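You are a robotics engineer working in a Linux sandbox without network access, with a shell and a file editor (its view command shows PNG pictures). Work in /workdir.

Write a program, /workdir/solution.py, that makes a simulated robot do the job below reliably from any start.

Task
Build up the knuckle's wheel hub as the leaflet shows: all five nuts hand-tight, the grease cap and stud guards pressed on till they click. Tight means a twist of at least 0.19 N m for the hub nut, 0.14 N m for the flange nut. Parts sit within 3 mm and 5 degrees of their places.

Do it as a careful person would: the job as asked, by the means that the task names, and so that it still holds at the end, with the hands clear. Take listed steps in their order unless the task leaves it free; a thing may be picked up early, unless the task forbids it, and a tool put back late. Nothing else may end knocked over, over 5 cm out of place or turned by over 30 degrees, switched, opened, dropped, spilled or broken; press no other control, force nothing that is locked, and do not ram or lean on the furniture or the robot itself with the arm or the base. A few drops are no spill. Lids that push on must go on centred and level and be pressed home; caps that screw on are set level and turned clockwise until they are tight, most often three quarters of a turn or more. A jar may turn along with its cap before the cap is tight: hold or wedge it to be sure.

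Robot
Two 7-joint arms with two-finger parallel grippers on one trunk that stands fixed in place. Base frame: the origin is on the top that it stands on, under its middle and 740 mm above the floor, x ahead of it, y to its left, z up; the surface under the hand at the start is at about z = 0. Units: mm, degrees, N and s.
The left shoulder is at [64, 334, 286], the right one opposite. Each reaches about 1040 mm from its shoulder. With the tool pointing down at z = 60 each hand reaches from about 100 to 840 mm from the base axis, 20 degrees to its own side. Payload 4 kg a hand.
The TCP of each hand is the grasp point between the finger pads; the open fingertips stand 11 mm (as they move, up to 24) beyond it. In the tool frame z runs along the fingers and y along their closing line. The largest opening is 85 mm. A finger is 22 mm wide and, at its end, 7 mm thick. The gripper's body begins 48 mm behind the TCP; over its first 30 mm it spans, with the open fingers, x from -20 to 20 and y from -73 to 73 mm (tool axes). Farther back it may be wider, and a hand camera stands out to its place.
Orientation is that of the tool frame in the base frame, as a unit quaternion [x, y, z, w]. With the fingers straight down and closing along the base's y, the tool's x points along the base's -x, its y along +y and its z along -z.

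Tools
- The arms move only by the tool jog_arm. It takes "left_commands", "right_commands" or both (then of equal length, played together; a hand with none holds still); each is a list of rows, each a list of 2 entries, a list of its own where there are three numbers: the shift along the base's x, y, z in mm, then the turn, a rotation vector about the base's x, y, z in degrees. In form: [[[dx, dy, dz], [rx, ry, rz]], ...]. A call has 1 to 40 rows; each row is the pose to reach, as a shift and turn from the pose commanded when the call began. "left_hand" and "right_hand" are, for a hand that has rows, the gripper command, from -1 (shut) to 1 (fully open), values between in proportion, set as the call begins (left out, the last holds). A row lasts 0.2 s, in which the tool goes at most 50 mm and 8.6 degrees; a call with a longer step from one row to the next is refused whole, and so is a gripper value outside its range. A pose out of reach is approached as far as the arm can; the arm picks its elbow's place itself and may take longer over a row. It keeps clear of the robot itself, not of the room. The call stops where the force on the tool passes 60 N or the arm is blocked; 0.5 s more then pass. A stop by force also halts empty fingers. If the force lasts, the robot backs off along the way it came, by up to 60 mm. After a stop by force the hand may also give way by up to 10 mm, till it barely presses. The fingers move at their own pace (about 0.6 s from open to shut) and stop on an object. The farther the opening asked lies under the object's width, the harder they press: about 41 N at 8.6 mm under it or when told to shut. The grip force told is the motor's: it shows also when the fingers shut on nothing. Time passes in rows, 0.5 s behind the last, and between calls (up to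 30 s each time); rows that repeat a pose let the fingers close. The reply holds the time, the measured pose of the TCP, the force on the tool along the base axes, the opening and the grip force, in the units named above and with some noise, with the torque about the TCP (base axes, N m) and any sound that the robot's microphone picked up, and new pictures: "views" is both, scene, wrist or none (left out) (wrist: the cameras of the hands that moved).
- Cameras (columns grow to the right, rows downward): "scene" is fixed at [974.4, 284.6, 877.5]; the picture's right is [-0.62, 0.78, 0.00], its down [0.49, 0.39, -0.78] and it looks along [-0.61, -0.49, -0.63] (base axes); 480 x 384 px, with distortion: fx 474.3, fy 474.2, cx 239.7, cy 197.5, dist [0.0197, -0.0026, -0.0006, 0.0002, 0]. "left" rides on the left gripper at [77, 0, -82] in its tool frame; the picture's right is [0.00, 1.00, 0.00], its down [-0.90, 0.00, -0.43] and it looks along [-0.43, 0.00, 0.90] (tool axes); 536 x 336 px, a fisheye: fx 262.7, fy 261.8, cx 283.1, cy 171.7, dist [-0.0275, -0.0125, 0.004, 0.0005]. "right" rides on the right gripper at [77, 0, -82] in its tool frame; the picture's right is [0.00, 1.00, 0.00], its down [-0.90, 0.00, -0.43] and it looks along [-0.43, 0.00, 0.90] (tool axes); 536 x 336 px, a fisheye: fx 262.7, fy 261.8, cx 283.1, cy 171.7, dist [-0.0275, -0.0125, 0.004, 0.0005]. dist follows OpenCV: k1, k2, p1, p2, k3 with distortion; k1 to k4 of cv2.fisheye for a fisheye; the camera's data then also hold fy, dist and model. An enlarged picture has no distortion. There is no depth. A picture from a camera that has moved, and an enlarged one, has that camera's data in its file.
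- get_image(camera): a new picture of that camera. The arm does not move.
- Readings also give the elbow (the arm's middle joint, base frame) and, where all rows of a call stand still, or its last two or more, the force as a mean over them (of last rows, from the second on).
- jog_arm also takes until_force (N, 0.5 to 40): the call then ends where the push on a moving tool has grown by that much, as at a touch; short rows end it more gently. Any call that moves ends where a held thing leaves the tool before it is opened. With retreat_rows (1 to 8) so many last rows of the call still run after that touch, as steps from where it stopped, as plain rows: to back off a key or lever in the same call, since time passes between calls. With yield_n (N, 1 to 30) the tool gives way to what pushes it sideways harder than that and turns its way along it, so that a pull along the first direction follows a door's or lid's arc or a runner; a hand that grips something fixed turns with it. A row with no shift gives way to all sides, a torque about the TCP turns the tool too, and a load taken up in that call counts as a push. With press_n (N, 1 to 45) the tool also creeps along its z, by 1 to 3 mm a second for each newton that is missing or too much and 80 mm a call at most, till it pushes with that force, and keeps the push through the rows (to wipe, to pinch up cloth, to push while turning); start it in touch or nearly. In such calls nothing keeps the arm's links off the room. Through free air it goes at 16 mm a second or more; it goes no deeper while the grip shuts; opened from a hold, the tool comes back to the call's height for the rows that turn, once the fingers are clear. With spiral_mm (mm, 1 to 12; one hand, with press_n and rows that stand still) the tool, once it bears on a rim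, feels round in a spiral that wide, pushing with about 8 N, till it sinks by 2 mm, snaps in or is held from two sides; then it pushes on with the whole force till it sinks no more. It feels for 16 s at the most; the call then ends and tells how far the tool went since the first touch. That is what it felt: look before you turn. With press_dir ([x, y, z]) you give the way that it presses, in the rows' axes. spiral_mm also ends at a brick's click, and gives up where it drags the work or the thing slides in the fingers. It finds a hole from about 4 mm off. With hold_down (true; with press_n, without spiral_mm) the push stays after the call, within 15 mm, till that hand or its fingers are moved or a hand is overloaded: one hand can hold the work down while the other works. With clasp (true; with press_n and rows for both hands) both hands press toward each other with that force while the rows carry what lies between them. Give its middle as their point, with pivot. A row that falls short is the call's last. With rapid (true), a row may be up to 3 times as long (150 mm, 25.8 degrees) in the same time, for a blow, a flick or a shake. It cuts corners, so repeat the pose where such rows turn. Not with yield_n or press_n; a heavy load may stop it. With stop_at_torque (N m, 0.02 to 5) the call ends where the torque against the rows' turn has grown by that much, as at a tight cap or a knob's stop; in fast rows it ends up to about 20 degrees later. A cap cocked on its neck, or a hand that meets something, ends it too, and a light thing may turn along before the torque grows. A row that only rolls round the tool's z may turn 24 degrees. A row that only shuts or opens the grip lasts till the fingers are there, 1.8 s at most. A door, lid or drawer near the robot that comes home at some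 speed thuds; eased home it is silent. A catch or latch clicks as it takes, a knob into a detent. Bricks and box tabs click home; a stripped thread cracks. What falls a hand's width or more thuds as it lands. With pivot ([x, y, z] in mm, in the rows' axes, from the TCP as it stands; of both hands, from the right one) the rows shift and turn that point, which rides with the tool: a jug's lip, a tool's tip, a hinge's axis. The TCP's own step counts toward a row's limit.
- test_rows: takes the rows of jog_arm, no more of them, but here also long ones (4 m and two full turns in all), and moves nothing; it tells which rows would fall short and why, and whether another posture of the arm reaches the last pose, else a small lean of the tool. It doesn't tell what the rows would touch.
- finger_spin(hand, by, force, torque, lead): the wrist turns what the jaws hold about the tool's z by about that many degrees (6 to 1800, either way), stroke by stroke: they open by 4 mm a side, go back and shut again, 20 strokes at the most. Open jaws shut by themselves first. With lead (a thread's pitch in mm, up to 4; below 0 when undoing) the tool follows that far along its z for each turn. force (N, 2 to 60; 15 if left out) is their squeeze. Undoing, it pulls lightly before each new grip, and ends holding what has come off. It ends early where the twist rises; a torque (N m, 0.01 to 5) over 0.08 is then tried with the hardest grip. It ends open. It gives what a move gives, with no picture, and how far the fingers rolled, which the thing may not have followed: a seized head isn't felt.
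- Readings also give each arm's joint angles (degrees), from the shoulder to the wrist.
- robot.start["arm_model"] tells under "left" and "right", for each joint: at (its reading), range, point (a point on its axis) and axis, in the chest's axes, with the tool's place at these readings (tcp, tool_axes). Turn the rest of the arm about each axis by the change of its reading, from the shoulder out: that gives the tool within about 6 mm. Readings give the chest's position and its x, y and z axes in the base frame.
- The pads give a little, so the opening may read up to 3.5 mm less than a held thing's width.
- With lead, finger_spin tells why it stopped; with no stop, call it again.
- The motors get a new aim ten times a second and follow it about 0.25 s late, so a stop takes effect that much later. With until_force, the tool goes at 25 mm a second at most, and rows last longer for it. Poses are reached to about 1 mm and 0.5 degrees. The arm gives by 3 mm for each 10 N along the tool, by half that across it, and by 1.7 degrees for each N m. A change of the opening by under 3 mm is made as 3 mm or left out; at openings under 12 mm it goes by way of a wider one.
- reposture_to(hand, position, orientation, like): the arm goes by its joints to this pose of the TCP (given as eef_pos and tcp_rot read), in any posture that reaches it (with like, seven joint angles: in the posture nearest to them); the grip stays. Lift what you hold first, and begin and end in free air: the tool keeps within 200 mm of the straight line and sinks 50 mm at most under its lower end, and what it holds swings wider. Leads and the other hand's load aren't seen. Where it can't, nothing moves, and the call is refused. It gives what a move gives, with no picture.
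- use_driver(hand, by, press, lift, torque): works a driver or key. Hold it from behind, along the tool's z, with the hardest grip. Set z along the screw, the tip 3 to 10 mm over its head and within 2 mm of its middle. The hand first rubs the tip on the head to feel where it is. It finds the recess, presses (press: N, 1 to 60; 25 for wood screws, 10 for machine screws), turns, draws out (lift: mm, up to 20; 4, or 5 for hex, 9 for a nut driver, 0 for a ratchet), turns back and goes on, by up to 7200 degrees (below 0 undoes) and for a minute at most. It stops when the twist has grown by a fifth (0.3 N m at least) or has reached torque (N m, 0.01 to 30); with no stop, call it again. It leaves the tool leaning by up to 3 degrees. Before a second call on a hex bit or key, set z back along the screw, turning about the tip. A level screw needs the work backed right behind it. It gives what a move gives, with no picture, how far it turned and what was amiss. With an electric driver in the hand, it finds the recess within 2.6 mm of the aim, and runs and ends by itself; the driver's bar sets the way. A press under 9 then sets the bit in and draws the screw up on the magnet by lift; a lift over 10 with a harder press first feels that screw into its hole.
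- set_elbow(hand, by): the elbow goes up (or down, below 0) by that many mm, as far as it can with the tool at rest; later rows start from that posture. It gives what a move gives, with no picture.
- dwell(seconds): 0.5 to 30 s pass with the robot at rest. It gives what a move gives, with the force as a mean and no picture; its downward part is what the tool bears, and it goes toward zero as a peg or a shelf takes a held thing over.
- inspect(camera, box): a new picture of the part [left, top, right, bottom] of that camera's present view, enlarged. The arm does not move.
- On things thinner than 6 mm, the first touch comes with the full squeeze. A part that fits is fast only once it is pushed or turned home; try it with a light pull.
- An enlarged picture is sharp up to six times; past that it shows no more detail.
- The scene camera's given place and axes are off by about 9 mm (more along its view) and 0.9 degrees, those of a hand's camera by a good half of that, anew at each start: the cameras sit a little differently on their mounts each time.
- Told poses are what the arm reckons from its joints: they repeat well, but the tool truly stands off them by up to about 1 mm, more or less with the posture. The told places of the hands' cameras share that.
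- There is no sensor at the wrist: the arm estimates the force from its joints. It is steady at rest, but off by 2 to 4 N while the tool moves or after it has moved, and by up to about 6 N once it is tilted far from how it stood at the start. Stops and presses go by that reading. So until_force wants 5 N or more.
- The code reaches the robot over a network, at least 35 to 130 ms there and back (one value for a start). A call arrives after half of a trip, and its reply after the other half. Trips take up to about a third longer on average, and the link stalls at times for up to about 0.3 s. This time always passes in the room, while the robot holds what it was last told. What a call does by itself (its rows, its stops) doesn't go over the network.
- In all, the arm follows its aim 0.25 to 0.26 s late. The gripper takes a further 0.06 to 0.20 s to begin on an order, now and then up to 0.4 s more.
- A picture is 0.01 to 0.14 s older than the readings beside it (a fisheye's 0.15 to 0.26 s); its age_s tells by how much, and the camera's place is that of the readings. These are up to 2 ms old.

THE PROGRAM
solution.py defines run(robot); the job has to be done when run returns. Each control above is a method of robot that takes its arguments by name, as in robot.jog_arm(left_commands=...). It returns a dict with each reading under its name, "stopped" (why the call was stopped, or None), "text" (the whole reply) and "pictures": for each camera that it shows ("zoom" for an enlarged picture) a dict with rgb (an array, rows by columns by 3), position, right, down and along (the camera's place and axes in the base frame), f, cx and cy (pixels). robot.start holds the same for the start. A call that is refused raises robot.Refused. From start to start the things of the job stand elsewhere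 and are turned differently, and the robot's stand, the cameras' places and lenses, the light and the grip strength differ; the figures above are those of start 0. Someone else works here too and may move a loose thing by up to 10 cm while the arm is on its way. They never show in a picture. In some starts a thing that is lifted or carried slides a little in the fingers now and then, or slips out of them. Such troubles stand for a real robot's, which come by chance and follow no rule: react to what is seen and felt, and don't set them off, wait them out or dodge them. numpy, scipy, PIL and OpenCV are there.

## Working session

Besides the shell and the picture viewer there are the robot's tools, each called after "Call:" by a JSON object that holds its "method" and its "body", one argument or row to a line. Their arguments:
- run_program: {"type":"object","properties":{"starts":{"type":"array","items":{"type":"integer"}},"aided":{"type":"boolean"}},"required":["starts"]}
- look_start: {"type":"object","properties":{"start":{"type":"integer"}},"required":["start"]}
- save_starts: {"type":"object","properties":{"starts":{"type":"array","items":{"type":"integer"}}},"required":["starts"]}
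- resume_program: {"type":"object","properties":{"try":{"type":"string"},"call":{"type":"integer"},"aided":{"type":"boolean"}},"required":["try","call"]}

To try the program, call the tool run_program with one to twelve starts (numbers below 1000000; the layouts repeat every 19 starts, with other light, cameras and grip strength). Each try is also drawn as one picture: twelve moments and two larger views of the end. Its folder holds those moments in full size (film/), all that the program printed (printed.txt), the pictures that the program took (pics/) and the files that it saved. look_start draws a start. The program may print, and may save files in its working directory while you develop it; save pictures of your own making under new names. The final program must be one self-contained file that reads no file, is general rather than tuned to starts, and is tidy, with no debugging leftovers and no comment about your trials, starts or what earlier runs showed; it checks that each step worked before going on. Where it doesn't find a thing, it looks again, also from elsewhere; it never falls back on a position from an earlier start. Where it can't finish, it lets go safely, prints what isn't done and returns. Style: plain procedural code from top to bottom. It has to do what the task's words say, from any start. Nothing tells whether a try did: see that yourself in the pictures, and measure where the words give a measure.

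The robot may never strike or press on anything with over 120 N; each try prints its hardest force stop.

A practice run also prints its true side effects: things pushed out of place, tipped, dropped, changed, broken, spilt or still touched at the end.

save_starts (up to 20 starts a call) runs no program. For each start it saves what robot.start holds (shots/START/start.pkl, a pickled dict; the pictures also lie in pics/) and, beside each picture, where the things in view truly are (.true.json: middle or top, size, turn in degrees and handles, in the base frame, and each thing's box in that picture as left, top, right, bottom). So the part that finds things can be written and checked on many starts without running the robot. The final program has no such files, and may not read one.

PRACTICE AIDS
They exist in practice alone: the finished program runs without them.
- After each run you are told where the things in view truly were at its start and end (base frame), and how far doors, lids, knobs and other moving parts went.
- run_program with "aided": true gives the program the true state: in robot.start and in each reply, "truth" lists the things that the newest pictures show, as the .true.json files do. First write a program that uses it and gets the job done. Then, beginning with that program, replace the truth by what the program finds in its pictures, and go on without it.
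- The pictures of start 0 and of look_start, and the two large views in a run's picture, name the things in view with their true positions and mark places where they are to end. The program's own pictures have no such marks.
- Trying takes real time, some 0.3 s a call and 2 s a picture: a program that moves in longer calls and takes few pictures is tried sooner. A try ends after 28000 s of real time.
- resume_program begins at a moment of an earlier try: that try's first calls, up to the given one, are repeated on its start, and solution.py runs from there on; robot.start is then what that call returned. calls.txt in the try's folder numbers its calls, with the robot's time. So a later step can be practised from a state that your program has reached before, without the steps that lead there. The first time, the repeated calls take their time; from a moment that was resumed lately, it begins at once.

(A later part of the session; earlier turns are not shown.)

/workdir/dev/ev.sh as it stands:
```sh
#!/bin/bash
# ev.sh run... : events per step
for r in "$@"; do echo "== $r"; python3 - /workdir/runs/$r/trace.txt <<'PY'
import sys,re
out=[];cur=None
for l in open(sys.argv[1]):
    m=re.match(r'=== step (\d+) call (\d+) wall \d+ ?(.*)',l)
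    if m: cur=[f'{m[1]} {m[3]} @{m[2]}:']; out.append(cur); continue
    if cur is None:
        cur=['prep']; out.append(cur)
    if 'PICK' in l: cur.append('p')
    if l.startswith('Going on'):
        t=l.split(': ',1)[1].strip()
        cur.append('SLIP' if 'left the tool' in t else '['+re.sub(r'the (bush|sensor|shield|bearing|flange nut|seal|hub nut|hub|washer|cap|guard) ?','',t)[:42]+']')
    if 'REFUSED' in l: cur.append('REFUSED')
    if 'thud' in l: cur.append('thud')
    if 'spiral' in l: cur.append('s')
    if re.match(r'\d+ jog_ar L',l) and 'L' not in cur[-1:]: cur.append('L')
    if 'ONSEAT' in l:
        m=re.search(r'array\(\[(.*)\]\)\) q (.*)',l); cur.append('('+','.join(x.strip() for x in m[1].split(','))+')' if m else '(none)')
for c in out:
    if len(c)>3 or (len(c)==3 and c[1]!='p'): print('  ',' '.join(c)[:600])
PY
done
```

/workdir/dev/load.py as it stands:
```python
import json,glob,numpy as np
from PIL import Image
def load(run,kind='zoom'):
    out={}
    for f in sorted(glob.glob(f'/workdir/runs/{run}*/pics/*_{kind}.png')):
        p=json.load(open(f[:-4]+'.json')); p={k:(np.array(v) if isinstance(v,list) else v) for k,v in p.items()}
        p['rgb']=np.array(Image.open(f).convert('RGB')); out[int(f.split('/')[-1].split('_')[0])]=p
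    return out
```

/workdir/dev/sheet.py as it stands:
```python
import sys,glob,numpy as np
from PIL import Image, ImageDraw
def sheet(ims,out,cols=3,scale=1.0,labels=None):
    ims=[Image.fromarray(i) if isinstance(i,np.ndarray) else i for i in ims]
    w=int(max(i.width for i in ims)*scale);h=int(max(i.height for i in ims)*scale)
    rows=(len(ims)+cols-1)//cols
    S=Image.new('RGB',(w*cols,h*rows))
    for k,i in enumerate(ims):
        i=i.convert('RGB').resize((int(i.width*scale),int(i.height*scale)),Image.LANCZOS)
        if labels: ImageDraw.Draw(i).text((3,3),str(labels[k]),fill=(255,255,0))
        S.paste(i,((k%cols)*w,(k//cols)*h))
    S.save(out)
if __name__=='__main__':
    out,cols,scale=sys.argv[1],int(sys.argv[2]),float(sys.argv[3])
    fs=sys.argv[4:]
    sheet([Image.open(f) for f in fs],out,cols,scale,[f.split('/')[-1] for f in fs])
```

```bash
cd /workdir; cat src/02_frames.py src/07_models.py src/10_motion.py
```

```text
# ---------------------------------------------------------------- frames

def turn(axis, degrees):
    """Rotation matrix about an axis."""
    axis = np.asarray(axis, float)
    return Rot.from_rotvec(axis / np.linalg.norm(axis) * degrees, degrees=True).as_matrix()


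def frame(place=(0, 0, 0), axes=np.eye(3)):
    pose = np.eye(4)
    pose[:3, :3], pose[:3, 3] = axes, place
    return pose


def upright(x, y, z=0.0, yaw=0.0):
    return frame([x, y, z], turn(Z, yaw))


def facing_down(yaw, lean=0.0):
    """Tool axes with the camera toward yaw and the wrist leaning that way by lean."""
    return turn(Z, yaw) @ turn(Y, lean) @ FLIP


def shifted(pose, shift):
    return frame(pose[:3, 3] + shift, pose[:3, :3])


def placed(pose, points):
    return np.asarray(points, float) @ pose[:3, :3].T + pose[:3, 3]


def wrapped(degrees, period=360.0):
    return (degrees + period / 2) % period - period / 2


def heading(vector):
    return np.degrees(np.arctan2(vector[1], vector[0]))


def angle_between(a, b):
    return np.degrees(np.arctan2(np.linalg.norm(np.cross(a, b)), np.dot(a, b)))


def tipping(start, end):
    """The shortest rotation that takes one direction into another."""
    axis = np.cross(start, end)
    if np.linalg.norm(axis) < 1e-9:
        axis = np.cross(start, X if abs(start[0]) < 0.9 else Y)
    return turn(axis, angle_between(start, end))


def gap(a, b):
    """Distance and angle between two poses."""
    return np.linalg.norm(a[:3, 3] - b[:3, 3]), np.degrees(Rot.from_matrix(a[:3, :3].T @ b[:3, :3]).magnitude())



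# ---------------------------------------------------------------- the things of the job

def eared(radius, ears, ear_radius, root, low, high):
    """A round flange with tapering ears."""
    return [rod(radius, low, high)] + [
        prism([*circle(ear_radius, 20, at), *circle(root, 2, first=heading(at) + 90)], low, high) for at in ears]


def hexagon(across_flats, low, high, at=(0, 0), first=0.0):
    return prism(circle(across_flats / np.sqrt(3), 6, at, first), low, high)


def mirrored(corners, low, high):
    return prism(corners + [(-x, y) for x, y in corners], low, high)


def bolted(half_x, half_y):
    """The foot plate of a fixture with its two bolts."""
    return [block(-half_x, half_x, -half_y, half_y, 0, 4)] + [rod(5.4, 4, 8, (0, s * (half_y - 7.6))) for s in (1, -1)]


STUDS = four(36, 43)
WHEEL_STUDS = four(34.6, 34.6)
EARS = [(90, 66), (90, -62)]

# A part's frame has z along its axis, pointing up once it is fitted. "rests" are the tilts at which it can lie
# on the bench; "period" is the turn after which it looks the same (0 for round parts).
SHAPES = {
    'bush': make_shape(
        [lathe([(4.6, 0), (5.6, 1), (5.6, 20), (10, 20), (10, 29.2), (9.2, 30)])], [rod(3.2, 0, 30)],
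        colour='gold', rests=(0, 78, 90, 180), period=0),
    'sensor': make_shape(
        [lathe([(3.7, 0), (3.7, 14), (8, 14), (8, 26.4), (6, 28), (6, 38)])], [rod(3.8, 30, 38)],
        colour='blue', bare=14, rests=(0, 90, 180), period=0),
    'shield': make_shape(
        [rod(68, 0, 2), prism([(0, 0), *circle(99.2, 33, first=50, span=160)], 0, 16)],
        [rod(39, 0, 2), rod(96.8, 2, 16)] + [rod(5.7, 0, 2, at[::-1]) for at in STUDS], 2.5,
        colour='grey', rests=(0,), period=360),
    'bearing': make_shape(
        [lathe([(31, 0), (31, 25.3), (26, 25.3), (26, 43), (25.2, 44), (21.7, 44), (21.7, 47.2), (21.1, 48)])]
        + eared(39, [at[::-1] for at in STUDS], 12, 24, 25.3, 30.6),
        [rod(18.5, 0, 48)] + [rod(5.7, 25.3, 30.6, at[::-1]) for at in STUDS], 2.0,
        colour='grey', rests=(0, 180), period=180),
    'flange nut': make_shape(
        [lathe([(10.5, 0), (10.5, 0.5), (8.4, 2.4)]), hexagon(16.6, 1.5, 13, first=30)], [rod(6, 0, 13)],
        colour='grey', rests=(0, 90, 180), period=60),
    'seal': make_shape([rod(28.5, 0, 8)], [rod(22, 0, 8)], 2.0, colour='red', rests=(0, 18), period=0),
    'hub': make_shape(
        [lathe([(18, 0), (18, 48), (23, 48), (23, 61.7), (22.2, 62.5), (19, 62.5), (19, 66)])]
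        + eared(30.1, WHEEL_STUDS, 10.4, 19.8, 48, 54.4) + [lathe([(6, 54), (6, 74.4), (4.6, 76.2)], at) for at in WHEEL_STUDS],
        [rod(11.5, 0, 64.3), rod(17.2, 64.3, 66)], 2.0, colour='grey', rests=(0, 57, 180), period=90),
    'washer': make_shape([rod(16, 0, 3)], [rod(8.5, 0, 3)], 1.5, colour='bright', rests=(0, 22), period=0),
    'hub nut': make_shape([hexagon(24, 0, 13, first=30)], [rod(8.6, 0, 13)], colour='gold', rests=(0, 90), period=60),
    'cap': make_shape(
        [lathe([(21.6, 0), (21.6, 21), (20, 24)])], [rod(19.6, 0, 20)], 1.5, colour='grey', rests=(0, 90, 180), period=0),
    'guard': make_shape(
        [lathe([(8.55, 0), (8.55, 22.1), (8.55, 23.9), (7.45, 25.1)])], [lathe([(7.1, 0), (6.15, 1), (6.15, 22)])],
        colour='yellow', seam=22.1, rests=(0, 90, 180), period=0),
    'hub holder': make_shape(
        [block(-28, 28, -28, 28, 4, 28)] + bolted(28, 44), [rod(19.3, 4, 28)], 2.0,
        colour='grey', rests=(0,), period=180),
    'rack': make_shape(
        [block(-13, 13, -60, 60, 4, 27)] + bolted(13, 76), [rod(5.5, 7, 27, (0, y)) for y in (-42, 0, 42)], 2.0,
        colour='grey', rests=(0,), period=180),
    'washer rest': make_shape(
        [block(-15, 15, -7, 7, 4, 12)] + bolted(17.5, 24), [], 1.5,
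        colour='grey', rests=(0,), period=180),
}
NUTS = ('flange nut', 'hub nut')
FIXTURES = ('hub holder', 'rack', 'washer rest')
BORE_LEVEL, REST_LEVEL = 4.0, 12.0
SHELVES = {'hub holder': (BORE_LEVEL, 20), 'washer rest': (REST_LEVEL, 13)}  # height and radius on which a part rests

SPINDLE = make_shape([lathe([(11, 232), (11, 271), (8, 275.8), (8, 290.3), (6.6, 292)])]
                     + [lathe([(5, 232), (5, 250.2), (3.6, 252)], at) for at in STUDS])
PLATE = make_shape([block(-190, 68, -139, 126, 0, 10)], spacing=3.0)
KNUCKLE = make_shape(
    [rod(7, 10, 16, (x, y)) for x in (-178, 57) for y in (-126, 113)]
    + [rod(25, 10, 150), rod(15, 10, 165, (25, -115)), block(-58, 58, 68, 110, 10, 42), rod(60, 226, 229),
       mirrored([(14, 129), (30, 122), (42, 95), (42, 55)], 40, 80), mirrored([(30, 120), (47, 106), (52, 30)], 80, 104),
       mirrored([(42, 113), (55, 95), (56, 20)], 104, 135), mirrored([(48, 105), (57, 90), (60, 0)], 135, 170),
       prism([(-56, 94), (56, 94), (80, 50), (80, -60), (55, -80), (-66, -80), (-75, -20)], 150, 224),
       prism([(-149, -62), (-149, -100), (-60, -85), (-60, 5)], 150, 195),
       prism([(-112, -48), (-100, -74), (-60, -80), (-60, 0)], 195, 214),
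       prism([(-40, -85), (55, -75), (50, -143), (5, -143)], 160, 216)]
    + [rod(16, 186, 224, at) for at in EARS], spacing=3.0)
TRUNK = make_shape(
    [rod(54, 0, 85), block(-110, 76, -37, 37, 80, 108), rod(25, 100, 800, (8, 0))]
    + [lathe([(48, 0), (48, 150), (72, 210), (72, 340)], at[:2]) for at in SHOULDER.values()], spacing=4.0)
IDLE_ARM = make_shape([rod(70, 55, 300)], spacing=12.0)

# How a part is held: the height of the fingertips on it from above, the height at which it is held from the side,
# its width, and the places (x, y, turn of the hand).
ALL_ROUND = [(0, 0, yaw) for yaw in range(0, 360, 15)]
GRIPS = {
    'bush': (16, 27, 20, ALL_ROUND),
    'sensor': (14.5, 22, 16, ALL_ROUND),
    'shield': (3.5, 11, 3, [(*at, heading(at) + side) for at in circle(98, 7, first=85, span=90) for side in (90, -90)]),
    'bearing': (32, 39, 52, ALL_ROUND),
    'flange nut': (2.5, 9, 19, ALL_ROUND),
    'seal': (1.0, 5, 57, ALL_ROUND),
    'hub': (38, 30, 62, ALL_ROUND),
    'washer': (-2, 0, 32, ALL_ROUND),
    'hub nut': (2, 9, 26, ALL_ROUND),
    'cap': (3, 14, 43, ALL_ROUND),
    'guard': (3, 15, 17, ALL_ROUND),
}
LEDGES = {'bush': 20, 'washer': 3.4}  # how low the fingertips can go on a seated part, where it is less than in its grip
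PINCH = 13
BENCH = np.array([[-50.0, -990.0], [512.0, 390.0]])


def span(kind, held):
    """How far apart the fingers are on a part, which is held across its axis or else by its two ends."""
    return SHAPES[kind]['size'][2] if abs(held[1, 2]) > 0.7 else GRIPS[kind][2]


def tip_reach(width):
    """How far the fingertips stand beyond the TCP at this opening."""
    return 24.2 - 0.94 * (57.15 - np.sqrt(57.15 ** 2 - (width / 2 - 4.9) ** 2))


def gripper_boxes(width):
    """The hand as boxes in the tool frame: low and high corners."""
    half, tip = width / 2, tip_reach(width)
    finger = [(11, half, half + 7, tip - 38, tip), (11, half, half + 13.5, tip - 46, tip - 6),
              (15, half - 1, half + 26, tip - 50, tip - 39), (16, half - 1, min(half + 43, 74), tip - 66, tip - 45),
              (20, half - 1, min(half + 58, 74), -80, tip - 64)]
    boxes = [[(-x, min(s * a, s * b), low), (x, max(s * a, s * b), high)] for x, a, b, low, high in finger for s in (1, -1)]
    return np.array(boxes + [[(-20, -45, -102), (20, 45, -48)], [(-56, -20, -125), (-20, 20, -84)],
                             [(30, -24, -130), (101, 24, -84)], [(30, -48, -180), (82, 48, -148)]])



# ---------------------------------------------------------------- moving the working arm

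def act(control, **arguments):
    reply = getattr(world['robot'], control)(**arguments)
    readings.update(reply)
    for sound in re.findall('snap|click|pop', ' '.join(re.findall('heard:.*', reply['text']))):
        world['clicked'] = sound != 'pop'
    return reply


def reading(name):
    return readings[world['hand'] + '_' + name]


def tool():
    return frame(reading('eef_pos'), Rot.from_quat(reading('tcp_rot')).as_matrix())


def shoulder():
    return SHOULDER[world['hand']]


def wrist_of(pose):
    return pose[:3, 3] - WRIST_TO_TCP * pose[:3, 2]


def elbow_of(pose):
    """Where the elbow is when it is up."""
    reach = wrist_of(pose) - shoulder()
    length = min(np.linalg.norm(reach), UPPER_ARM + FOREARM - 1)
    lift = np.degrees(np.arccos((UPPER_ARM ** 2 + length ** 2 - FOREARM ** 2) / (2 * UPPER_ARM * length)))
    return shoulder() + UPPER_ARM * turn(np.cross(reach, Z), lift) @ reach / np.linalg.norm(reach)


def joints_for(pose):
    """Joint angles with the elbow up, and the least room to a joint limit in degrees."""
    side = INWARD[world['hand']]
    reach = wrist_of(pose) - shoulder()
    if not 200 < np.linalg.norm(reach) < UPPER_ARM + FOREARM - 12:
        return None, -90.0
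    upper = elbow_of(pose) - shoulder()
    swing, bend = heading(reach), angle_between(upper, reach - upper)
    pitch = angle_between(Z, reach) - angle_between(upper, reach)
    rest = (turn(Z, swing) @ turn(Y, pitch + bend)).T @ pose[:3, :3] @ turn(Z, 180)
    twist = wrapped(heading(rest[:, 2]), 180.0)
    rest = turn(Z, -twist) @ rest
    nod = np.degrees(np.arctan2(rest[0, 2], rest[2, 2]))
    roll = heading((turn(Y, -nod) @ rest)[:, 0])
    angles = np.array([side * swing, pitch, 0, bend, -side * twist, nod, -side * roll])
    return angles, min(np.min(JOINT_LIMITS - np.abs(angles)), nod - 12)


def arm_terms(pose):
    """A pose as the arm sees it: swing, reach and height of the wrist, lean and roll of the tool."""
    reach = wrist_of(pose) - shoulder()
    swing = heading(reach)
    axes = turn(Z, -swing) @ pose[:3, :3]
    lean = tipping(-Z, axes[:, 2])
    return np.array([swing, np.hypot(*reach[:2]), reach[2], *Rot.from_matrix(lean).as_rotvec()[:2],
                     heading((lean.T @ axes)[:, 0])])


def pose_from(terms):
    axes = turn(Z, terms[0]) @ Rot.from_rotvec([terms[3], terms[4], 0]).as_matrix() @ facing_down(terms[5])
    wrist = shoulder() + turn(Z, terms[0]) @ [terms[1], 0, terms[2]]
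    return frame(wrist + WRIST_TO_TCP * axes[:, 2], axes)


def perch(pose):
    """The upright pose above everything from which the tool comes down to this one."""
    swing, reach, _, _, _, roll = arm_terms(pose)
    side = INWARD[world['hand']]
    return pose_from([side * min(side * swing, 66), np.clip(reach, 250, 470), PERCH_HEIGHT, 0, 0, np.clip(roll, -160, 160)])


def parking():
    return pose_from([-55 * INWARD[world['hand']], 265, PERCH_HEIGHT, 0, 0, 0])


def line(start, end, step=40.0):
    """Poses along the straight way from start to end."""
    distance, angle = gap(start, end)
    count = int(max(1, np.ceil(distance / step), np.ceil(angle / 7)))
    spin = Rot.from_matrix(end[:3, :3] @ start[:3, :3].T).as_rotvec()
    return [frame(start[:3, 3] + (end[:3, 3] - start[:3, 3]) * k / count,
                  Rot.from_rotvec(spin * k / count).as_matrix() @ start[:3, :3]) for k in range(1, count + 1)]


def arc(start, end, step=40.0, straight=False):
    """Poses round the shoulder, or straight, from start to end; the last joint never passes its limit."""
    a, b = arm_terms(start), arm_terms(end)
    count = len(line(start, end, step))
    while True:
        poses = [start] + [pose_from(a + (b - a) * k / count) for k in range(1, count + 1)]
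        if straight:
            poses = [frame(at, pose[:3, :3]) for at, pose in zip(np.linspace(start[:3, 3], end[:3, 3], count + 1), poses)]
        excess = (np.array([gap(p, q) for p, q in zip(poses, poses[1:])]) / [1.1 * step, 7.7]).max()
        if excess <= 1:
            return poses[1:]
        count = int(np.ceil(count * excess))


def rows_for(start, poses):
    return [[(pose[:3, 3] - start[:3, 3]).tolist(),
             Rot.from_matrix(pose[:3, :3] @ start[:3, :3].T).as_rotvec(degrees=True).tolist()] for pose in poses]


def follow(poses, width=None, **options):
    """Takes the tool through the poses, with the jaws at that width. Gives why it stopped, or None."""
    if width is not None:
        options[world['hand'] + '_hand'] = float(np.clip(width / 42.5 - 1, -1, 1))
    start = tool()
    poses = line(start, poses[0]) + list(poses[1:])
    for first in range(0, len(poses), 40):
        part = poses[first:first + 40]
        if act('jog_arm', **{world['hand'] + '_commands': rows_for(start, part)}, **options)['stopped']:
            break
        start = part[-1]
    return readings['stopped']


def arrive(poses, width=None, within=1.5):
    """Follows a way through free air, and makes sure that the tool got to its end. Turning the tool makes
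    the elbow sag, so the way is taken in legs, with the elbow raised again before each."""
    turned = np.cumsum([gap(a, b)[1] for a, b in zip([tool()] + poses, poses)])
    legs = (turned / (turned[-1] + 1) * np.ceil((turned[-1] + 1) / 50)).astype(int)
    for leg in np.unique(legs):
        if np.linalg.norm(reading('elbow') - elbow_of(tool())) > 70:
            act('set_elbow', hand=world['hand'], by=200)
        stopped = follow([pose for pose, number in zip(poses, legs) if number == leg], width)
        if stopped:
            break
    for _ in range(2):
        distance, angle = gap(tool(), poses[-1])
        if stopped or distance > 25 or max(distance, 2 * angle) < within:
            break
        stopped = follow(poses[-1:] * 2)
    if stopped or gap(tool(), poses[-1])[0] > 6:
        raise RuntimeError(stopped or 'the hand fell short of its aim')


def set_jaws(width):
    follow([tool()], width)


def reposture(pose):
    act('reposture_to', hand=world['hand'], position=pose[:3, 3].tolist(),
        orientation=Rot.from_matrix(pose[:3, :3]).as_quat().tolist(), like=joints_for(pose)[0].tolist())


def ahead(way, pose):
    """The rest of a way, from its pose nearest to this one."""
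    return way[int(np.argmin([sum(gap(pose, other)) for other in way])):]


def index_at(way, distance):
    """The first pose of a way that lies so far from its low end."""
    return next(k for k, pose in enumerate(way) if gap(pose, way[0])[0] > distance)


def leave():
    """Goes back up the way by which the tool came down. A way runs from its low end to a perch."""
    rest = ahead(world['way'], tool())[1:] if world['way'] else []
    if rest:
        arrive(rest, within=5)


def swing_to(pose):
    """Goes to another perch. Long swings go by the joints, which keeps the elbow up."""
    leave()
    start, end = arm_terms(tool()), arm_terms(pose)
    count = int(abs(end[0] - start[0]) / 65) + 1
    if abs(end[0] - start[0]) > 25 or abs(reading('joint angles')[2]) > 12:
        for k in range(1, count + 1):
            reposture(pose_from(start + (end - start) * k / count))
    if max(gap(tool(), pose)) > 3:
        arrive(arc(tool(), pose), within=5)


def change_hand(hand):
    """Parks the working arm, and goes on with this one."""
    if hand != world['hand']:
        swing_to(parking())
        world['hand'] = hand
        world['way'] = []


def enter(way, end=0, width=None, within=1.5):
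    """Comes down a way as far as its pose with that index."""
    swing_to(way[-1])
    world['way'] = way
    arrive(way[end:][::-1], width, within)


def visit(pose):
    """Goes to a pose high over the bench."""
    enter([pose] + arc(pose, perch(pose)), within=5)
```

```bash
cd /workdir; cat /tmp/g.py; cat /tmp/stress2.py; for i in 140 142 143 144 145 146 147 148 149 150 151; do dev/ev.sh 033_start$i | cut -c1-260; done
```

```text
exec(open('/workdir/dev/core.py').read())
import collections
def load_cp(run,k=99):
    s=pickle.load(open(f'/workdir/runs/{run}/cp{k:02d}.pkl','rb')); world.update(s['world']); things[:]=s['things']; fitted[:]=s['fitted']; world['tried']=[]; world['held']=None
def from_views(run,n):
    v=[v for v in pickle.load(open(f'/workdir/runs/{run}/views.pkl','rb')) if v['n']<=n and len(v['fits'])>5][-1]
    things[:]=[dict(kind=k,pose=p,score=1.5,sharpness=0) for k,p,_ in v['fits']]
def desc(way,t):
    if way is None: return None
    h=np.linalg.inv(t['pose'])@way[0]
    return 'slant %.0f head %.0f pads %s cant %.0f n%d lift %.0f'%(angle_between(way[0][:3,2],-Z),heading(-way[0][:3,2]),placed(h,12*Z).round(),np.degrees(np.arcsin(h[2,1])),len(way),gap(way[0],way[3])[0])
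def why(t,hand,ign=(),ends=False):
    world['hand']=hand; sc=surroundings(t,*ign); c=collections.Counter(); kind=t['kind']; w=GRIPS[kind][2]+10; best=[]
    for cost,g in grasps_of(t):
        if joints_for(g)[1]<4: c['joints']+=1; continue
        held=np.linalg.inv(g)@t['pose']; w=span(kind,held)+10
        if ends!=(abs(held[1,2])>.7): continue
        own=low_to_high(placed(t['pose'],SHAPES[kind]['skin']))
        if hand_room(g,w,own)<=.3: c['own']+=1; continue
        hr=hand_room(g,w,sc['points']); ar=arm_room(g,sc,None)
        if hr<1: c['hand']+=1; continue
        if ar<1: c['arm']+=1; continue
        way,tc=way_out(g,kind,held,sc,30) if c['ok']<5 else (1,0)
        pass
        c['way' if way is None else 'ok']+=1; best.append((round(float(hr),1),round(float(ar),1),round(float(cost),1),round(angle_between(g[:3,2],-Z)),round(heading(-g[:3,2])),way is not None))
    print(hand,dict(c),sorted(best,reverse=True)[:4]); world['hand']='right'
def at(P,hand='right'): readings.update({hand+'_eef_pos':P[:3,3],hand+'_tcp_rot':Rot.from_matrix(P[:3,:3]).as_quat()})
def best_views(run,n,spot,k=1,lo=0):
    out=[]
    for e in pickle.load(open(f'/workdir/runs/{run}/views.pkl','rb')):
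        if not lo<=e['n']<=n: continue
        P=e['tool']@e['mount']; l=placed(np.linalg.inv(P),np.array(spot,float)); u=e['centre']+e['f']*l[:2]/l[2]
        if l[2]>0 and u.min()>30 and u.max()<500: out.append((-e['f']/l[2],e['n'],u))
    return sorted(out,key=lambda o:o[0])[:k]
def crop_at(run,n,u,scale,mm=70,size=330,items=()):
    v=RV(run,n); im=overlay(v,items); r=int(scale*mm)
    return cv2.resize(cv2.getRectSubPix(im,(2*r,2*r),(float(u[0]),float(u[1]))),(size,size),interpolation=cv2.INTER_CUBIC)
CASES=[(98,'sensor',325,380,(215,-65,14)),(99,'flange nut',500,600,(301,-50,9)),(99,'washer',780,852,(314,14,28)),(102,'bush',200,316,(374,-167,8)),(108,'sensor',165,215,(348,-8,8)),(112,'bush',130,171,(362,39,9)),(133,'sensor',250,366,(225,-262,18)),(133,'flange nut',600,714,(190,-164,7)),(133,'guard',1440,1940,(299,-165,9))]
TOPS=[(101,'shield',3,442,565,(279,-334,246)),(100,'bearing',4,354,476,(310,-372,255)),(105,'bearing',4,289,411,(328,-372,255)),(99,'seal',9,618,746,(314,-368,235)),(112,'flange nut',8,1085,1198,(350,-230,244)),(112,'guard',17,1890,2100,(280,-270,278)),(102,'sensor',2,409,525,(273,-208,242))]

# ---- practice only: let go of parts low over the bench or over the knuckle
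CAP=5400
class Skip(Exception): pass
RNG=np.random.default_rng(); DROP=[None]; ENDS=[False]
ALL=list(STEPS); STEPS[:]=[ALL[i] for i in (0,2,3,4,5,7,9,10,11,12,13,14,16)]; LAST=len(STEPS)
def missing(kind): return sum(s[0]==kind for s in ALL)-sum(p['kind']==kind for p in things+fitted)
_ends=endwise_grasps
def endwise_grasps(thing): return [(c-3.5*ENDS[0],g) for c,g in _ends(thing)]
_plan_pick=plan_pick
def plan_pick(thing,seat,allowed,limit=AWKWARD,ignored=()):
    return _plan_pick(thing,None if ENDS[0] and abs(thing['pose'][2,2])<.35 and thing['kind'] not in LARGE else seat,allowed,limit,ignored)
_grip=grip
def grip(thing,way):
    if abs((np.linalg.inv(way[0])@thing['pose'])[1,2])>.7: ENDS[0]=False; print('   ENDWISE',thing['kind'])
    return _grip(thing,way)
_sk=search_knuckle
def search_knuckle(kind):
    n=len(things); t0=time.time(); _sk(kind)
    print('   COMBED',kind,[(placed(t['pose'],SHAPES[kind]['middle']),round(angle_between(t['pose'][:3,2],Z)),round(t['score'],2)) for t in things[n:]],round(time.time()-t0))
_carry=carry
def carry(kind,held,way,goal):
    if not DROP[0] or goal[2,3]<200: return _carry(kind,held,way,goal)
    mode=DROP[0]; DROP[0]=None
    route=plan_carry(kind,held,ahead(world['way'],tool()),goal)
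    world['way']=route+ahead(way,goal)
    c=world['knuckle'][:2,3]
    ks=[k for k,p in enumerate(route) if k>1 and (90<p[2,3]<190 if mode=='low' else 18<np.linalg.norm((p@held)[:2,3]-c)<(60 if kind=='shield' else 78) and gap(p,goal)[0]>12)]
    k=int(RNG.choice(ks)) if ks else len(route)-2
    arrive(route[:k+1],within=5); print('   DROP',kind,mode,k,len(route),tool()[:3,3])
    follow([tool()]*2,GRIPS[kind][2]+14); world['held']=None
    raise RuntimeError('the held thing left the tool')
_fetch=fetch
def fetch(kind,seat):
    try: return _fetch(kind,seat)
    except LookupError as e:
        if 'to be seen' in str(e) or world['spare']==0: raise Skip(str(e))
        raise
_install=install
def install(kind,seat):
    u=RNG.random(); ENDS[0]=RNG.random()<.6
    DROP[0]=({'bush':['low']*3+[None],'sensor':['low','low','top',None],'shield':['top',None,None,None],'bearing':['top','top',None,None],'hub':['top',None,None,None],
             'seal':['top']*3+[None],'washer':['top']*3+[None]}.get(kind,['top','top','low',None]))[int(4*u)]
    try: _install(kind,seat)
    except (Skip,RuntimeError) as e:
        say('SKIPPED',kind,e); r=act('get_image',camera='scene'); cv2.imwrite(f'scene{N[0]:04d}.png',r['pictures']['scene']['rgb'][...,::-1])
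        for t in r.get('truth',[]):
            if t['name'].endswith(kind): print('   LOST?',t['name'],t['centre'],t['yaw'],t['tilt'])
        fitted.append(dict(kind=kind,pose=seat))
        if kind in LARGE: raise
== 033_start140
   0 bush @69: p SLIP (none) p (0.6,0.4,0.6)
   1 sensor @108: p SLIP (none) p s (-0.3,0.7,0.5)
   3 bearing @174: p SLIP (none) p s (-0.,0.2,0.6)
   4 flange nut @290: p SLIP p thud SLIP (none) p s (9.6,0.2,1.) (0.3,0.3,1.2)
   5 flange nut @350: p SLIP (none) p s (9.9,0.6,0.8) (-2.,1.4,2.)
   7 hub @423: p thud SLIP (none)
== 033_start142
   1 sensor @89: p SLIP (none) (none) p [is not in the fingers] (none) (none) [there is no way to grasp ] (none) (none) L (none) p s (-0.4,0.2,0.1)
   2 shield @228: p [does not sit in the fingers as it should] (none) p (1.5,1.3,0.4)
   3 bearing @280: p SLIP (none) p s s s (-0.8,0.2,0.5)
   4 flange nut @402: p thud SLIP (none) p s (10.1,0.1,0.8) (1.1,0.3,0.9)
   5 flange nut @454: p s (10.3,0.3,0.7) (-2.6,2.,0.7)
   6 seal @488: p SLIP (none) (none) [there is no way to grasp ] (none) (none)
   7 hub @683: p [there is no room to set down] p SLIP thud (none)
== 033_start143
   0 bush @67: p thud SLIP (none) p (1.7,0.6,0.7)
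   1 sensor @109: p thud SLIP (none) (none) p [is not in the fingers] (none) (none) p (none) p (none) p (none) p s (-0.9,1.2,0.1)
   3 bearing @273: p thud SLIP (none) (none) [there is no way to grasp ] (none) (none)
== 033_start144
   0 bush @68: p thud SLIP thud (none) p (1.3,0.4,0.4)
   1 sensor @108: p p SLIP (none)
   2 shield @274: p thud (1.,0.6,0.4)
   3 bearing @309: p thud SLIP (none) (none) [there is no way to grasp ] (none) (none)
== 033_start145
   0 bush @67: p [is not in the fingers] p (2.,2.6,0.5)
   1 sensor @100: L p thud SLIP (none) p (none) p s (-0.3,1.1,0.2)
   3 bearing @212: p thud SLIP (none) p s (-0.3,0.9,0.8)
   4 flange nut @269: p SLIP (none) p s (10.5,0.9,0.9) (2.1,0.6,1.3)
   5 flange nut @321: p s (10.5,0.4,1.4) (-0.6,1.2,0.7)
   6 seal @354: p SLIP (none) p (0.7,0.8,0.1)
   7 hub @459: p p [is no longer where it was] p thud SLIP thud (none)
== 033_start146
   0 bush @69: p [is no longer where it was] p [is no longer where it was] p SLIP (none) p (0.9,1.1,0.5)
   1 sensor @141: p thud SLIP (none) (none) p (none) p (-0.,2.,0.6)
   3 bearing @238: p thud SLIP thud (none)
== 033_start147
   0 bush @69: p thud SLIP (none) p (1.2,1.2,0.6)
   1 sensor @108: p thud SLIP (none) p SLIP (none) p (none) p s (-0.4,1.,0.4)
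   4 flange nut @248: p thud SLIP (none) p s (10.3,1.4,1.) (-1.6,1.3,0.8)
   5 flange nut @297: p thud SLIP (none) p s (10.1,0.8,1.1) (-2.1,1.3,2.4)
   6 seal @349: p SLIP (none) p (0.7,0.3,0.2)
   8 washer @470: p thud SLIP (none) p thud SLIP (none) (none) p SLIP (none) (none) p (-1.,1.3,1.)
   9 hub nut @577: p thud SLIP (none) p s (7.7,1.8,0.3) (-1.4,1.9,0.7)
   10 cap @631: (0.5,1.1,0.2) p thud SLIP thud (none)
   11 guard @794: p thud SLIP (none) p s (2.1,0.2,0.2)
   12 guard @840: p SLIP (none) p s (3.4,0.3,0.2)
== 033_start148
   0 bush @67: p [is not in the fingers] p (0.7,1.7,0.6)
   1 sensor @129: p thud SLIP (none) (none) p (none) p (-0.1,0.7,0.1)
   3 bearing @221: p SLIP (none) p (-1.1,0.8,0.4)
   4 flange nut @327: p [is no longer where it was] p s (9.5,1.,1.3) (1.4,0.5,0.7)
   5 flange nut @371: p thud SLIP (none) p [has slipped out] SLIP (none) p s (10.8,0.2,1.1) (-1.4,0.9,0.5)
   7 hub @464: p thud SLIP (none) p (0.6,0.9,0.2)
   8 washer @511: p SLIP (none) (none) [there is no way to grasp ] (none) p SLIP (none) (none)
== 033_start149
   1 sensor @89: p s (-0.6,0.9,0.1)
   2 shield @111: p [is not in the fingers] p (1.6,1.4,0.3)
   4 flange nut @169: p SLIP (none) p s (10.7,0.3,0.7) (-1.3,1.,0.6)
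   5 flange nut @286: p thud SLIP (none) p s (10.7,0.3,1.2) (0.3,0.5,1.2)
   6 seal @343: p SLIP (none) p (0.5,0.9,0.1)
   8 washer @473: p thud SLIP (none) (none) p [is not in the fingers] (none) (none) p SLIP (none) (none) p (0.3,0.9,0.8)
   9 hub nut @591: p thud SLIP (none) p s (7.4,1.8,0.1) (-0.9,2.1,1.8)
   10 cap @646: (1.2,0.2,0.2) p (-0.7,0.8,0.6)
   11 guard @671: p thud SLIP thud (none) p (1.5,0.6,0.1)
   12 guard @847: p thud SLIP (none) p s (2.4,0.1,0.2)
== 033_start150
   0 bush @68: p SLIP (none) (none) L (none) p (1.,0.5,0.6)
   1 sensor @145: p thud SLIP (none) (none) p (none) p (-0.5,0.4,0.4)
   2 shield @219: p SLIP (none) p (2.1,0.6,0.3)
   3 bearing @323: p s (-0.3,0.6,0.3)
   4 flange nut @346: p [is no longer where it was] p thud SLIP (none) p [is not in the fingers] (none) p s (9.9,0.3,0.6) (-2.8,1.6,0.4)
   5 flange nut @422: p SLIP (none) p s (9.8,0.4,0.9) (-1.6,1.1,0.4)
   6 seal @545: p SLIP (none) p (0.1,0.6,0.1)
   7 hub @651: p thud SLIP (none) (none) p (none) (none) p [is no longer where it was] (none) (none) p (none) (none) p (none) (none) p (none) (none) p (none)
== 033_start151
   0 bush @69: p SLIP (none) p (0.9,0.4,0.7)
   1 sensor @108: p thud SLIP (none) (none) p (none) L (none) p (none) p (-0.6,0.6,0.2)
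   3 bearing @262: p s (0.,0.8,0.4)
   4 flange nut @290: p thud SLIP (none) p s (9.8,0.3,1.5) (0.6,1.2,1.1)
   5 flange nut @350: p thud SLIP (none) p s (8.5,0.3,0.3) (-2.1,1.5,0.6)
   6 seal @408: p SLIP (none) p (0.7,0.3,0.6)
   8 washer @538: p SLIP (none) (none) [there is no way to grasp ] (none) (none)
   9 hub nut @728: p s (8.1,2.,0.5) (-1.5,1.9,1.6)
   10 cap @762: (1.1,0.4,0.1) p thud SLIP (none)
   11 guard @918: p SLIP (none) p s (2.2,1.5,0.3)
   12 guard @963: p SLIP (none) (none) (none)
```

```bash
cd /workdir; grep -h "COMBED\|LOST?\|SKIPPED\|ENDWISE" runs/033_start1*/trace.txt | cut -c1-170 | head -90; grep -n "force stop\|60 N\|passed" runs/033_start149/trace.txt | head; cat dev/core.py | head -60
```

```text
   COMBED bearing [(array([ 309.8, -343.7,  269.3]), 48, 0.66)] 547
   COMBED hub [] 424
SKIPPED hub no hub is to be seen
   LOST? wheel hub [-132.0, -199.0, 34.0] 67.0 59
   ENDWISE sensor
SKIPPED sensor the sensor could not be fitted
   LOST? speed sensor [191.0, -187.0, 48.0] -153.0 92
   COMBED shield [] 870
SKIPPED shield no shield is to be seen
   LOST? splash shield [94.0, -541.0, 8.0] 172.0 180
   ENDWISE sensor
   COMBED bearing [(array([ 355.5, -357. ,  251.4]), 11, 0.71)] 210
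   COMBED seal [(array([ 324.4, -357.4,  243.4]), 20, 0.82)] 74
   COMBED seal [(array([ 326.8, -358.3,  243.5]), 21, 0.82)] 82
SKIPPED seal there is no way to grasp the seal
   LOST? grease seal [326.0, -357.0, 245.0] -76.0 22
   COMBED hub [] 216
   ENDWISE sensor
SKIPPED bearing there is no way to grasp the bearing
   COMBED sensor [] 118
SKIPPED sensor no sensor is to be seen
   LOST? speed sensor [155.0, -654.0, 10.0] 93.0 90
SKIPPED bearing there is no way to grasp the bearing
   COMBED seal [(array([ 323.3, -369.4,  236.3]), 5, 0.86)] 66
   COMBED hub [] 316
SKIPPED hub no hub is to be seen
   LOST? wheel hub [1033.0, 457.0, -706.0] -11.0 59
   COMBED bearing [] 604
SKIPPED bearing no bearing is to be seen
   ENDWISE sensor
   COMBED seal [(array([ 318. , -350.6,  243.4]), 21, 0.83)] 116
   COMBED cap [] 116
SKIPPED cap no cap is to be seen
   LOST? grease cap [4734.0, -560.0, -718.0] 172.0 90
   COMBED guard [(array([ 317.4, -250.4,  245.9]), 0, 0.81)] 112
   COMBED bearing [(array([ 317.8, -344.9,  268.1]), 45, 0.66)] 521
   COMBED washer [(array([ 311.1, -240. ,  232.5]), 5, 0.83)] 78
   COMBED washer [(array([ 311.6, -239.8,  232.5]), 4, 0.84)] 60
   COMBED washer [(array([ 310.6, -247.8,  235. ]), 15, 0.84)] 51
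SKIPPED washer there is no way to grasp the washer
    say('SKIPPED',kind,e); r=act('get_image',camera='scene'); cv2.imwrite(f'scene{N[0]:04d}.png',r['pictures']['scene']['rgb'][...,::-1])
   COMBED flange nut [(array([ 345.1, -215.5,  222.2]), 81, 0.44)] 232
   COMBED seal [(array([ 327. , -367. ,  236.3]), 6, 0.84)] 64
   COMBED guard [] 254
   COMBED guard [] 123
   ENDWISE sensor
   COMBED shield [(array([ 283.7, -289.4,  246.9]), 17, 0.84)] 345
   COMBED flange nut [(array([ 352.5, -250.5,  245.4]), 1, 0.75)] 78
   COMBED seal [(array([ 317.4, -318.2,  238.9]), 9, 0.86)] 53
   COMBED seal [(array([ 366.4, -343.2,  235.3]), 21, 0.82)] 102
   COMBED washer [(array([ 313.6, -250.1,  236.7]), 16, 0.85)] 59
   COMBED washer [(array([ 312.9, -250.4,  236.3]), 16, 0.86)] 42
SKIPPED washer there is no way to grasp the washer
   LOST? hub washer [313.0, -250.0, 236.0] 29.0 14
   COMBED cap [] 164
SKIPPED cap no cap is to be seen
   LOST? grease cap [-100.0, -144.0, 12.0] -109.0 180
   COMBED guard [(array([ 248.1, -255.5,  240. ]), 90, 0.72)] 76
704:517 jog_ar 1 {'right_hand': -1.0} t1545 [ 355.  -112.7   27.3] F [ 0.2 -1.2 -0.8] op 0.0 21 q3 -2 stopped in row 1 (right hand): the force on the tool passed its limit at 60 N (the readings are from after the stop)
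import glob,sys,pickle,time,json
sys.path.insert(0,'/workdir/dev')
exec(''.join(open(f).read() for f in sorted(glob.glob('/workdir/src/*.py'))))
from sheet import sheet
np.set_printoptions(precision=2,suppress=True,linewidth=170)
NOM=frame([77,0,-82],Rot.from_matrix(np.array([[0,1,0],[-.9033,0,-.429],[-.429,0,.9033]]).T).as_matrix())
def mount_from(x): return NOM@frame(x[:3],Rot.from_rotvec(x[3:6],degrees=True).as_matrix())
def mount_to(M):
    D=np.linalg.inv(NOM)@M; return np.r_[D[:3,3],Rot.from_matrix(D[:3,:3]).as_rotvec(degrees=True)]
world["mount"]=mount_from([0.87,5.43,-3.4,-0.53,0.72,-0.43])
def V(e):
    s=e['state'];h=e['hand']
    return make_view(e['pic'],frame(s[h+'_eef_pos'],Rot.from_quat(s[h+'_tcp_rot']).as_matrix()),s[h+'_opening'])
def L(run): return [e for e in pickle.load(open(glob.glob(f'/workdir/runs/{run}*/log.pkl')[0],'rb')) if e['box'] is not None]
def overlay(v,items,scale=1,mask=None,crop=None):
    im=cv2.resize((255*(v['rgb']/255.)**.8).astype(np.uint8),None,fx=scale,fy=scale,interpolation=cv2.INTER_CUBIC)
    if mask is not None:
        m=cv2.resize(mask.astype(np.uint8),None,fx=scale,fy=scale,interpolation=cv2.INTER_NEAREST)
        im[cv2.morphologyEx(m,cv2.MORPH_GRADIENT,np.ones((2,2)))>0]=(0,160,255)
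    U=[]
    for sh,P in items:
        sh=SHAPES[sh] if isinstance(sh,str) else sh
        p,t,_=visible_edges(v,sh,P,np.zeros_like(v['fingers']) if mask is None else mask)
        for u in project(v,placed(P,p)):
            q=np.round((u+.5)*scale-.5).astype(int); U.append(q); im[q[1]:q[1]+1+(scale>1),q[0]:q[0]+1+(scale>1)]=(255,0,0) if sh.get('colour') not in('red','bronze') else (0,255,0)
    if crop and U:
        U=np.array(U); c=(U.min(0)+U.max(0))//2; r=int((U.max(0)-U.min(0)).max()*.56)
        im=cv2.resize(cv2.getRectSubPix(im,(2*r,2*r),(float(c[0]),float(c[1]))),(crop,crop),interpolation=cv2.INTER_AREA)
    return im
def pr(P):
    return np.r_[P[:3,3],heading(P[:3,0]),angle_between(P[:3,2],Z)]
from load import load
def V6(p):
    R=Rot.from_matrix(np.array([p[k] for k in('right','down','along')]).T).as_matrix()
    return make_view(p,frame(p['position'],R)@np.linalg.inv(NOM),85)
TR={'shield':[upright(255,-596.5,0,-2)],'bearing':[upright(405,-465,0,-82)],'seal':[upright(410,-659)],'hub':[upright(409,-74,0,98)],'washer':[upright(215,85,12)],
 'bush':[upright(485,-288),upright(80,-175)],'sensor':[upright(195,176)],'flange nut':[upright(158,-145,0,40),upright(244,10,0,-170),upright(294,-160,0,-123),upright(450,162,0,-13)],
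 'hub nut':[upright(314,173,0,-91)],'cap':[upright(420,-288)],'guard':[upright(281,-61),upright(373,92)]}
def part_views():
    out={}
    vs=[V6(p) for p in load('006').values() if p['rgb'].shape[0]==536]+[V(e) for e in L('007') if e['pic']['rgb'].shape[0]==536]
    for v in vs:
        for k,Ps in TR.items():
            for P in Ps:
                u=project(v,placed(P,SHAPES[k]['hull']))
                if u.min()>-40 and u.max()<576 and np.ptp(u,axis=0).max()>150: out.setdefault(k,[]).append((v,P))
    return out
NAMES={'splash shield':'shield','bearing unit':'bearing','grease seal':'seal','wheel hub':'hub','hub washer':'washer','guide bush':'bush','speed sensor':'sensor','flange nut':'flange nut','hub nut':'hub nut','grease cap':'cap','stud guard':'guard'}
def true_parts(s):
    out=[]
    for t in json.load(open(f'/workdir/shots/{s%19}/pics/000_scene.true.json'))['things']:
        k=NAMES[t['name']]; R=turn(Z,t['yaw'])
        out.append((k,frame(np.array(t['centre'])-R@SHAPES[k]['middle'],R),t['tilt']))
    return out
def survey_views(s,run='013',tags=('S',)):
    E=[e for e in pickle.load(open(f'/workdir/runs/{run}_start{s}/log.pkl','rb'))]
    world['mount']=E[0]['mount']; world['knuckle']=E[0]['K']
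    return [V(e) for e in E if e['tag'] in tags]
def report(s,verbose=False):
    T=true_parts(s); used=set(); msg=[]; errs=[]
```

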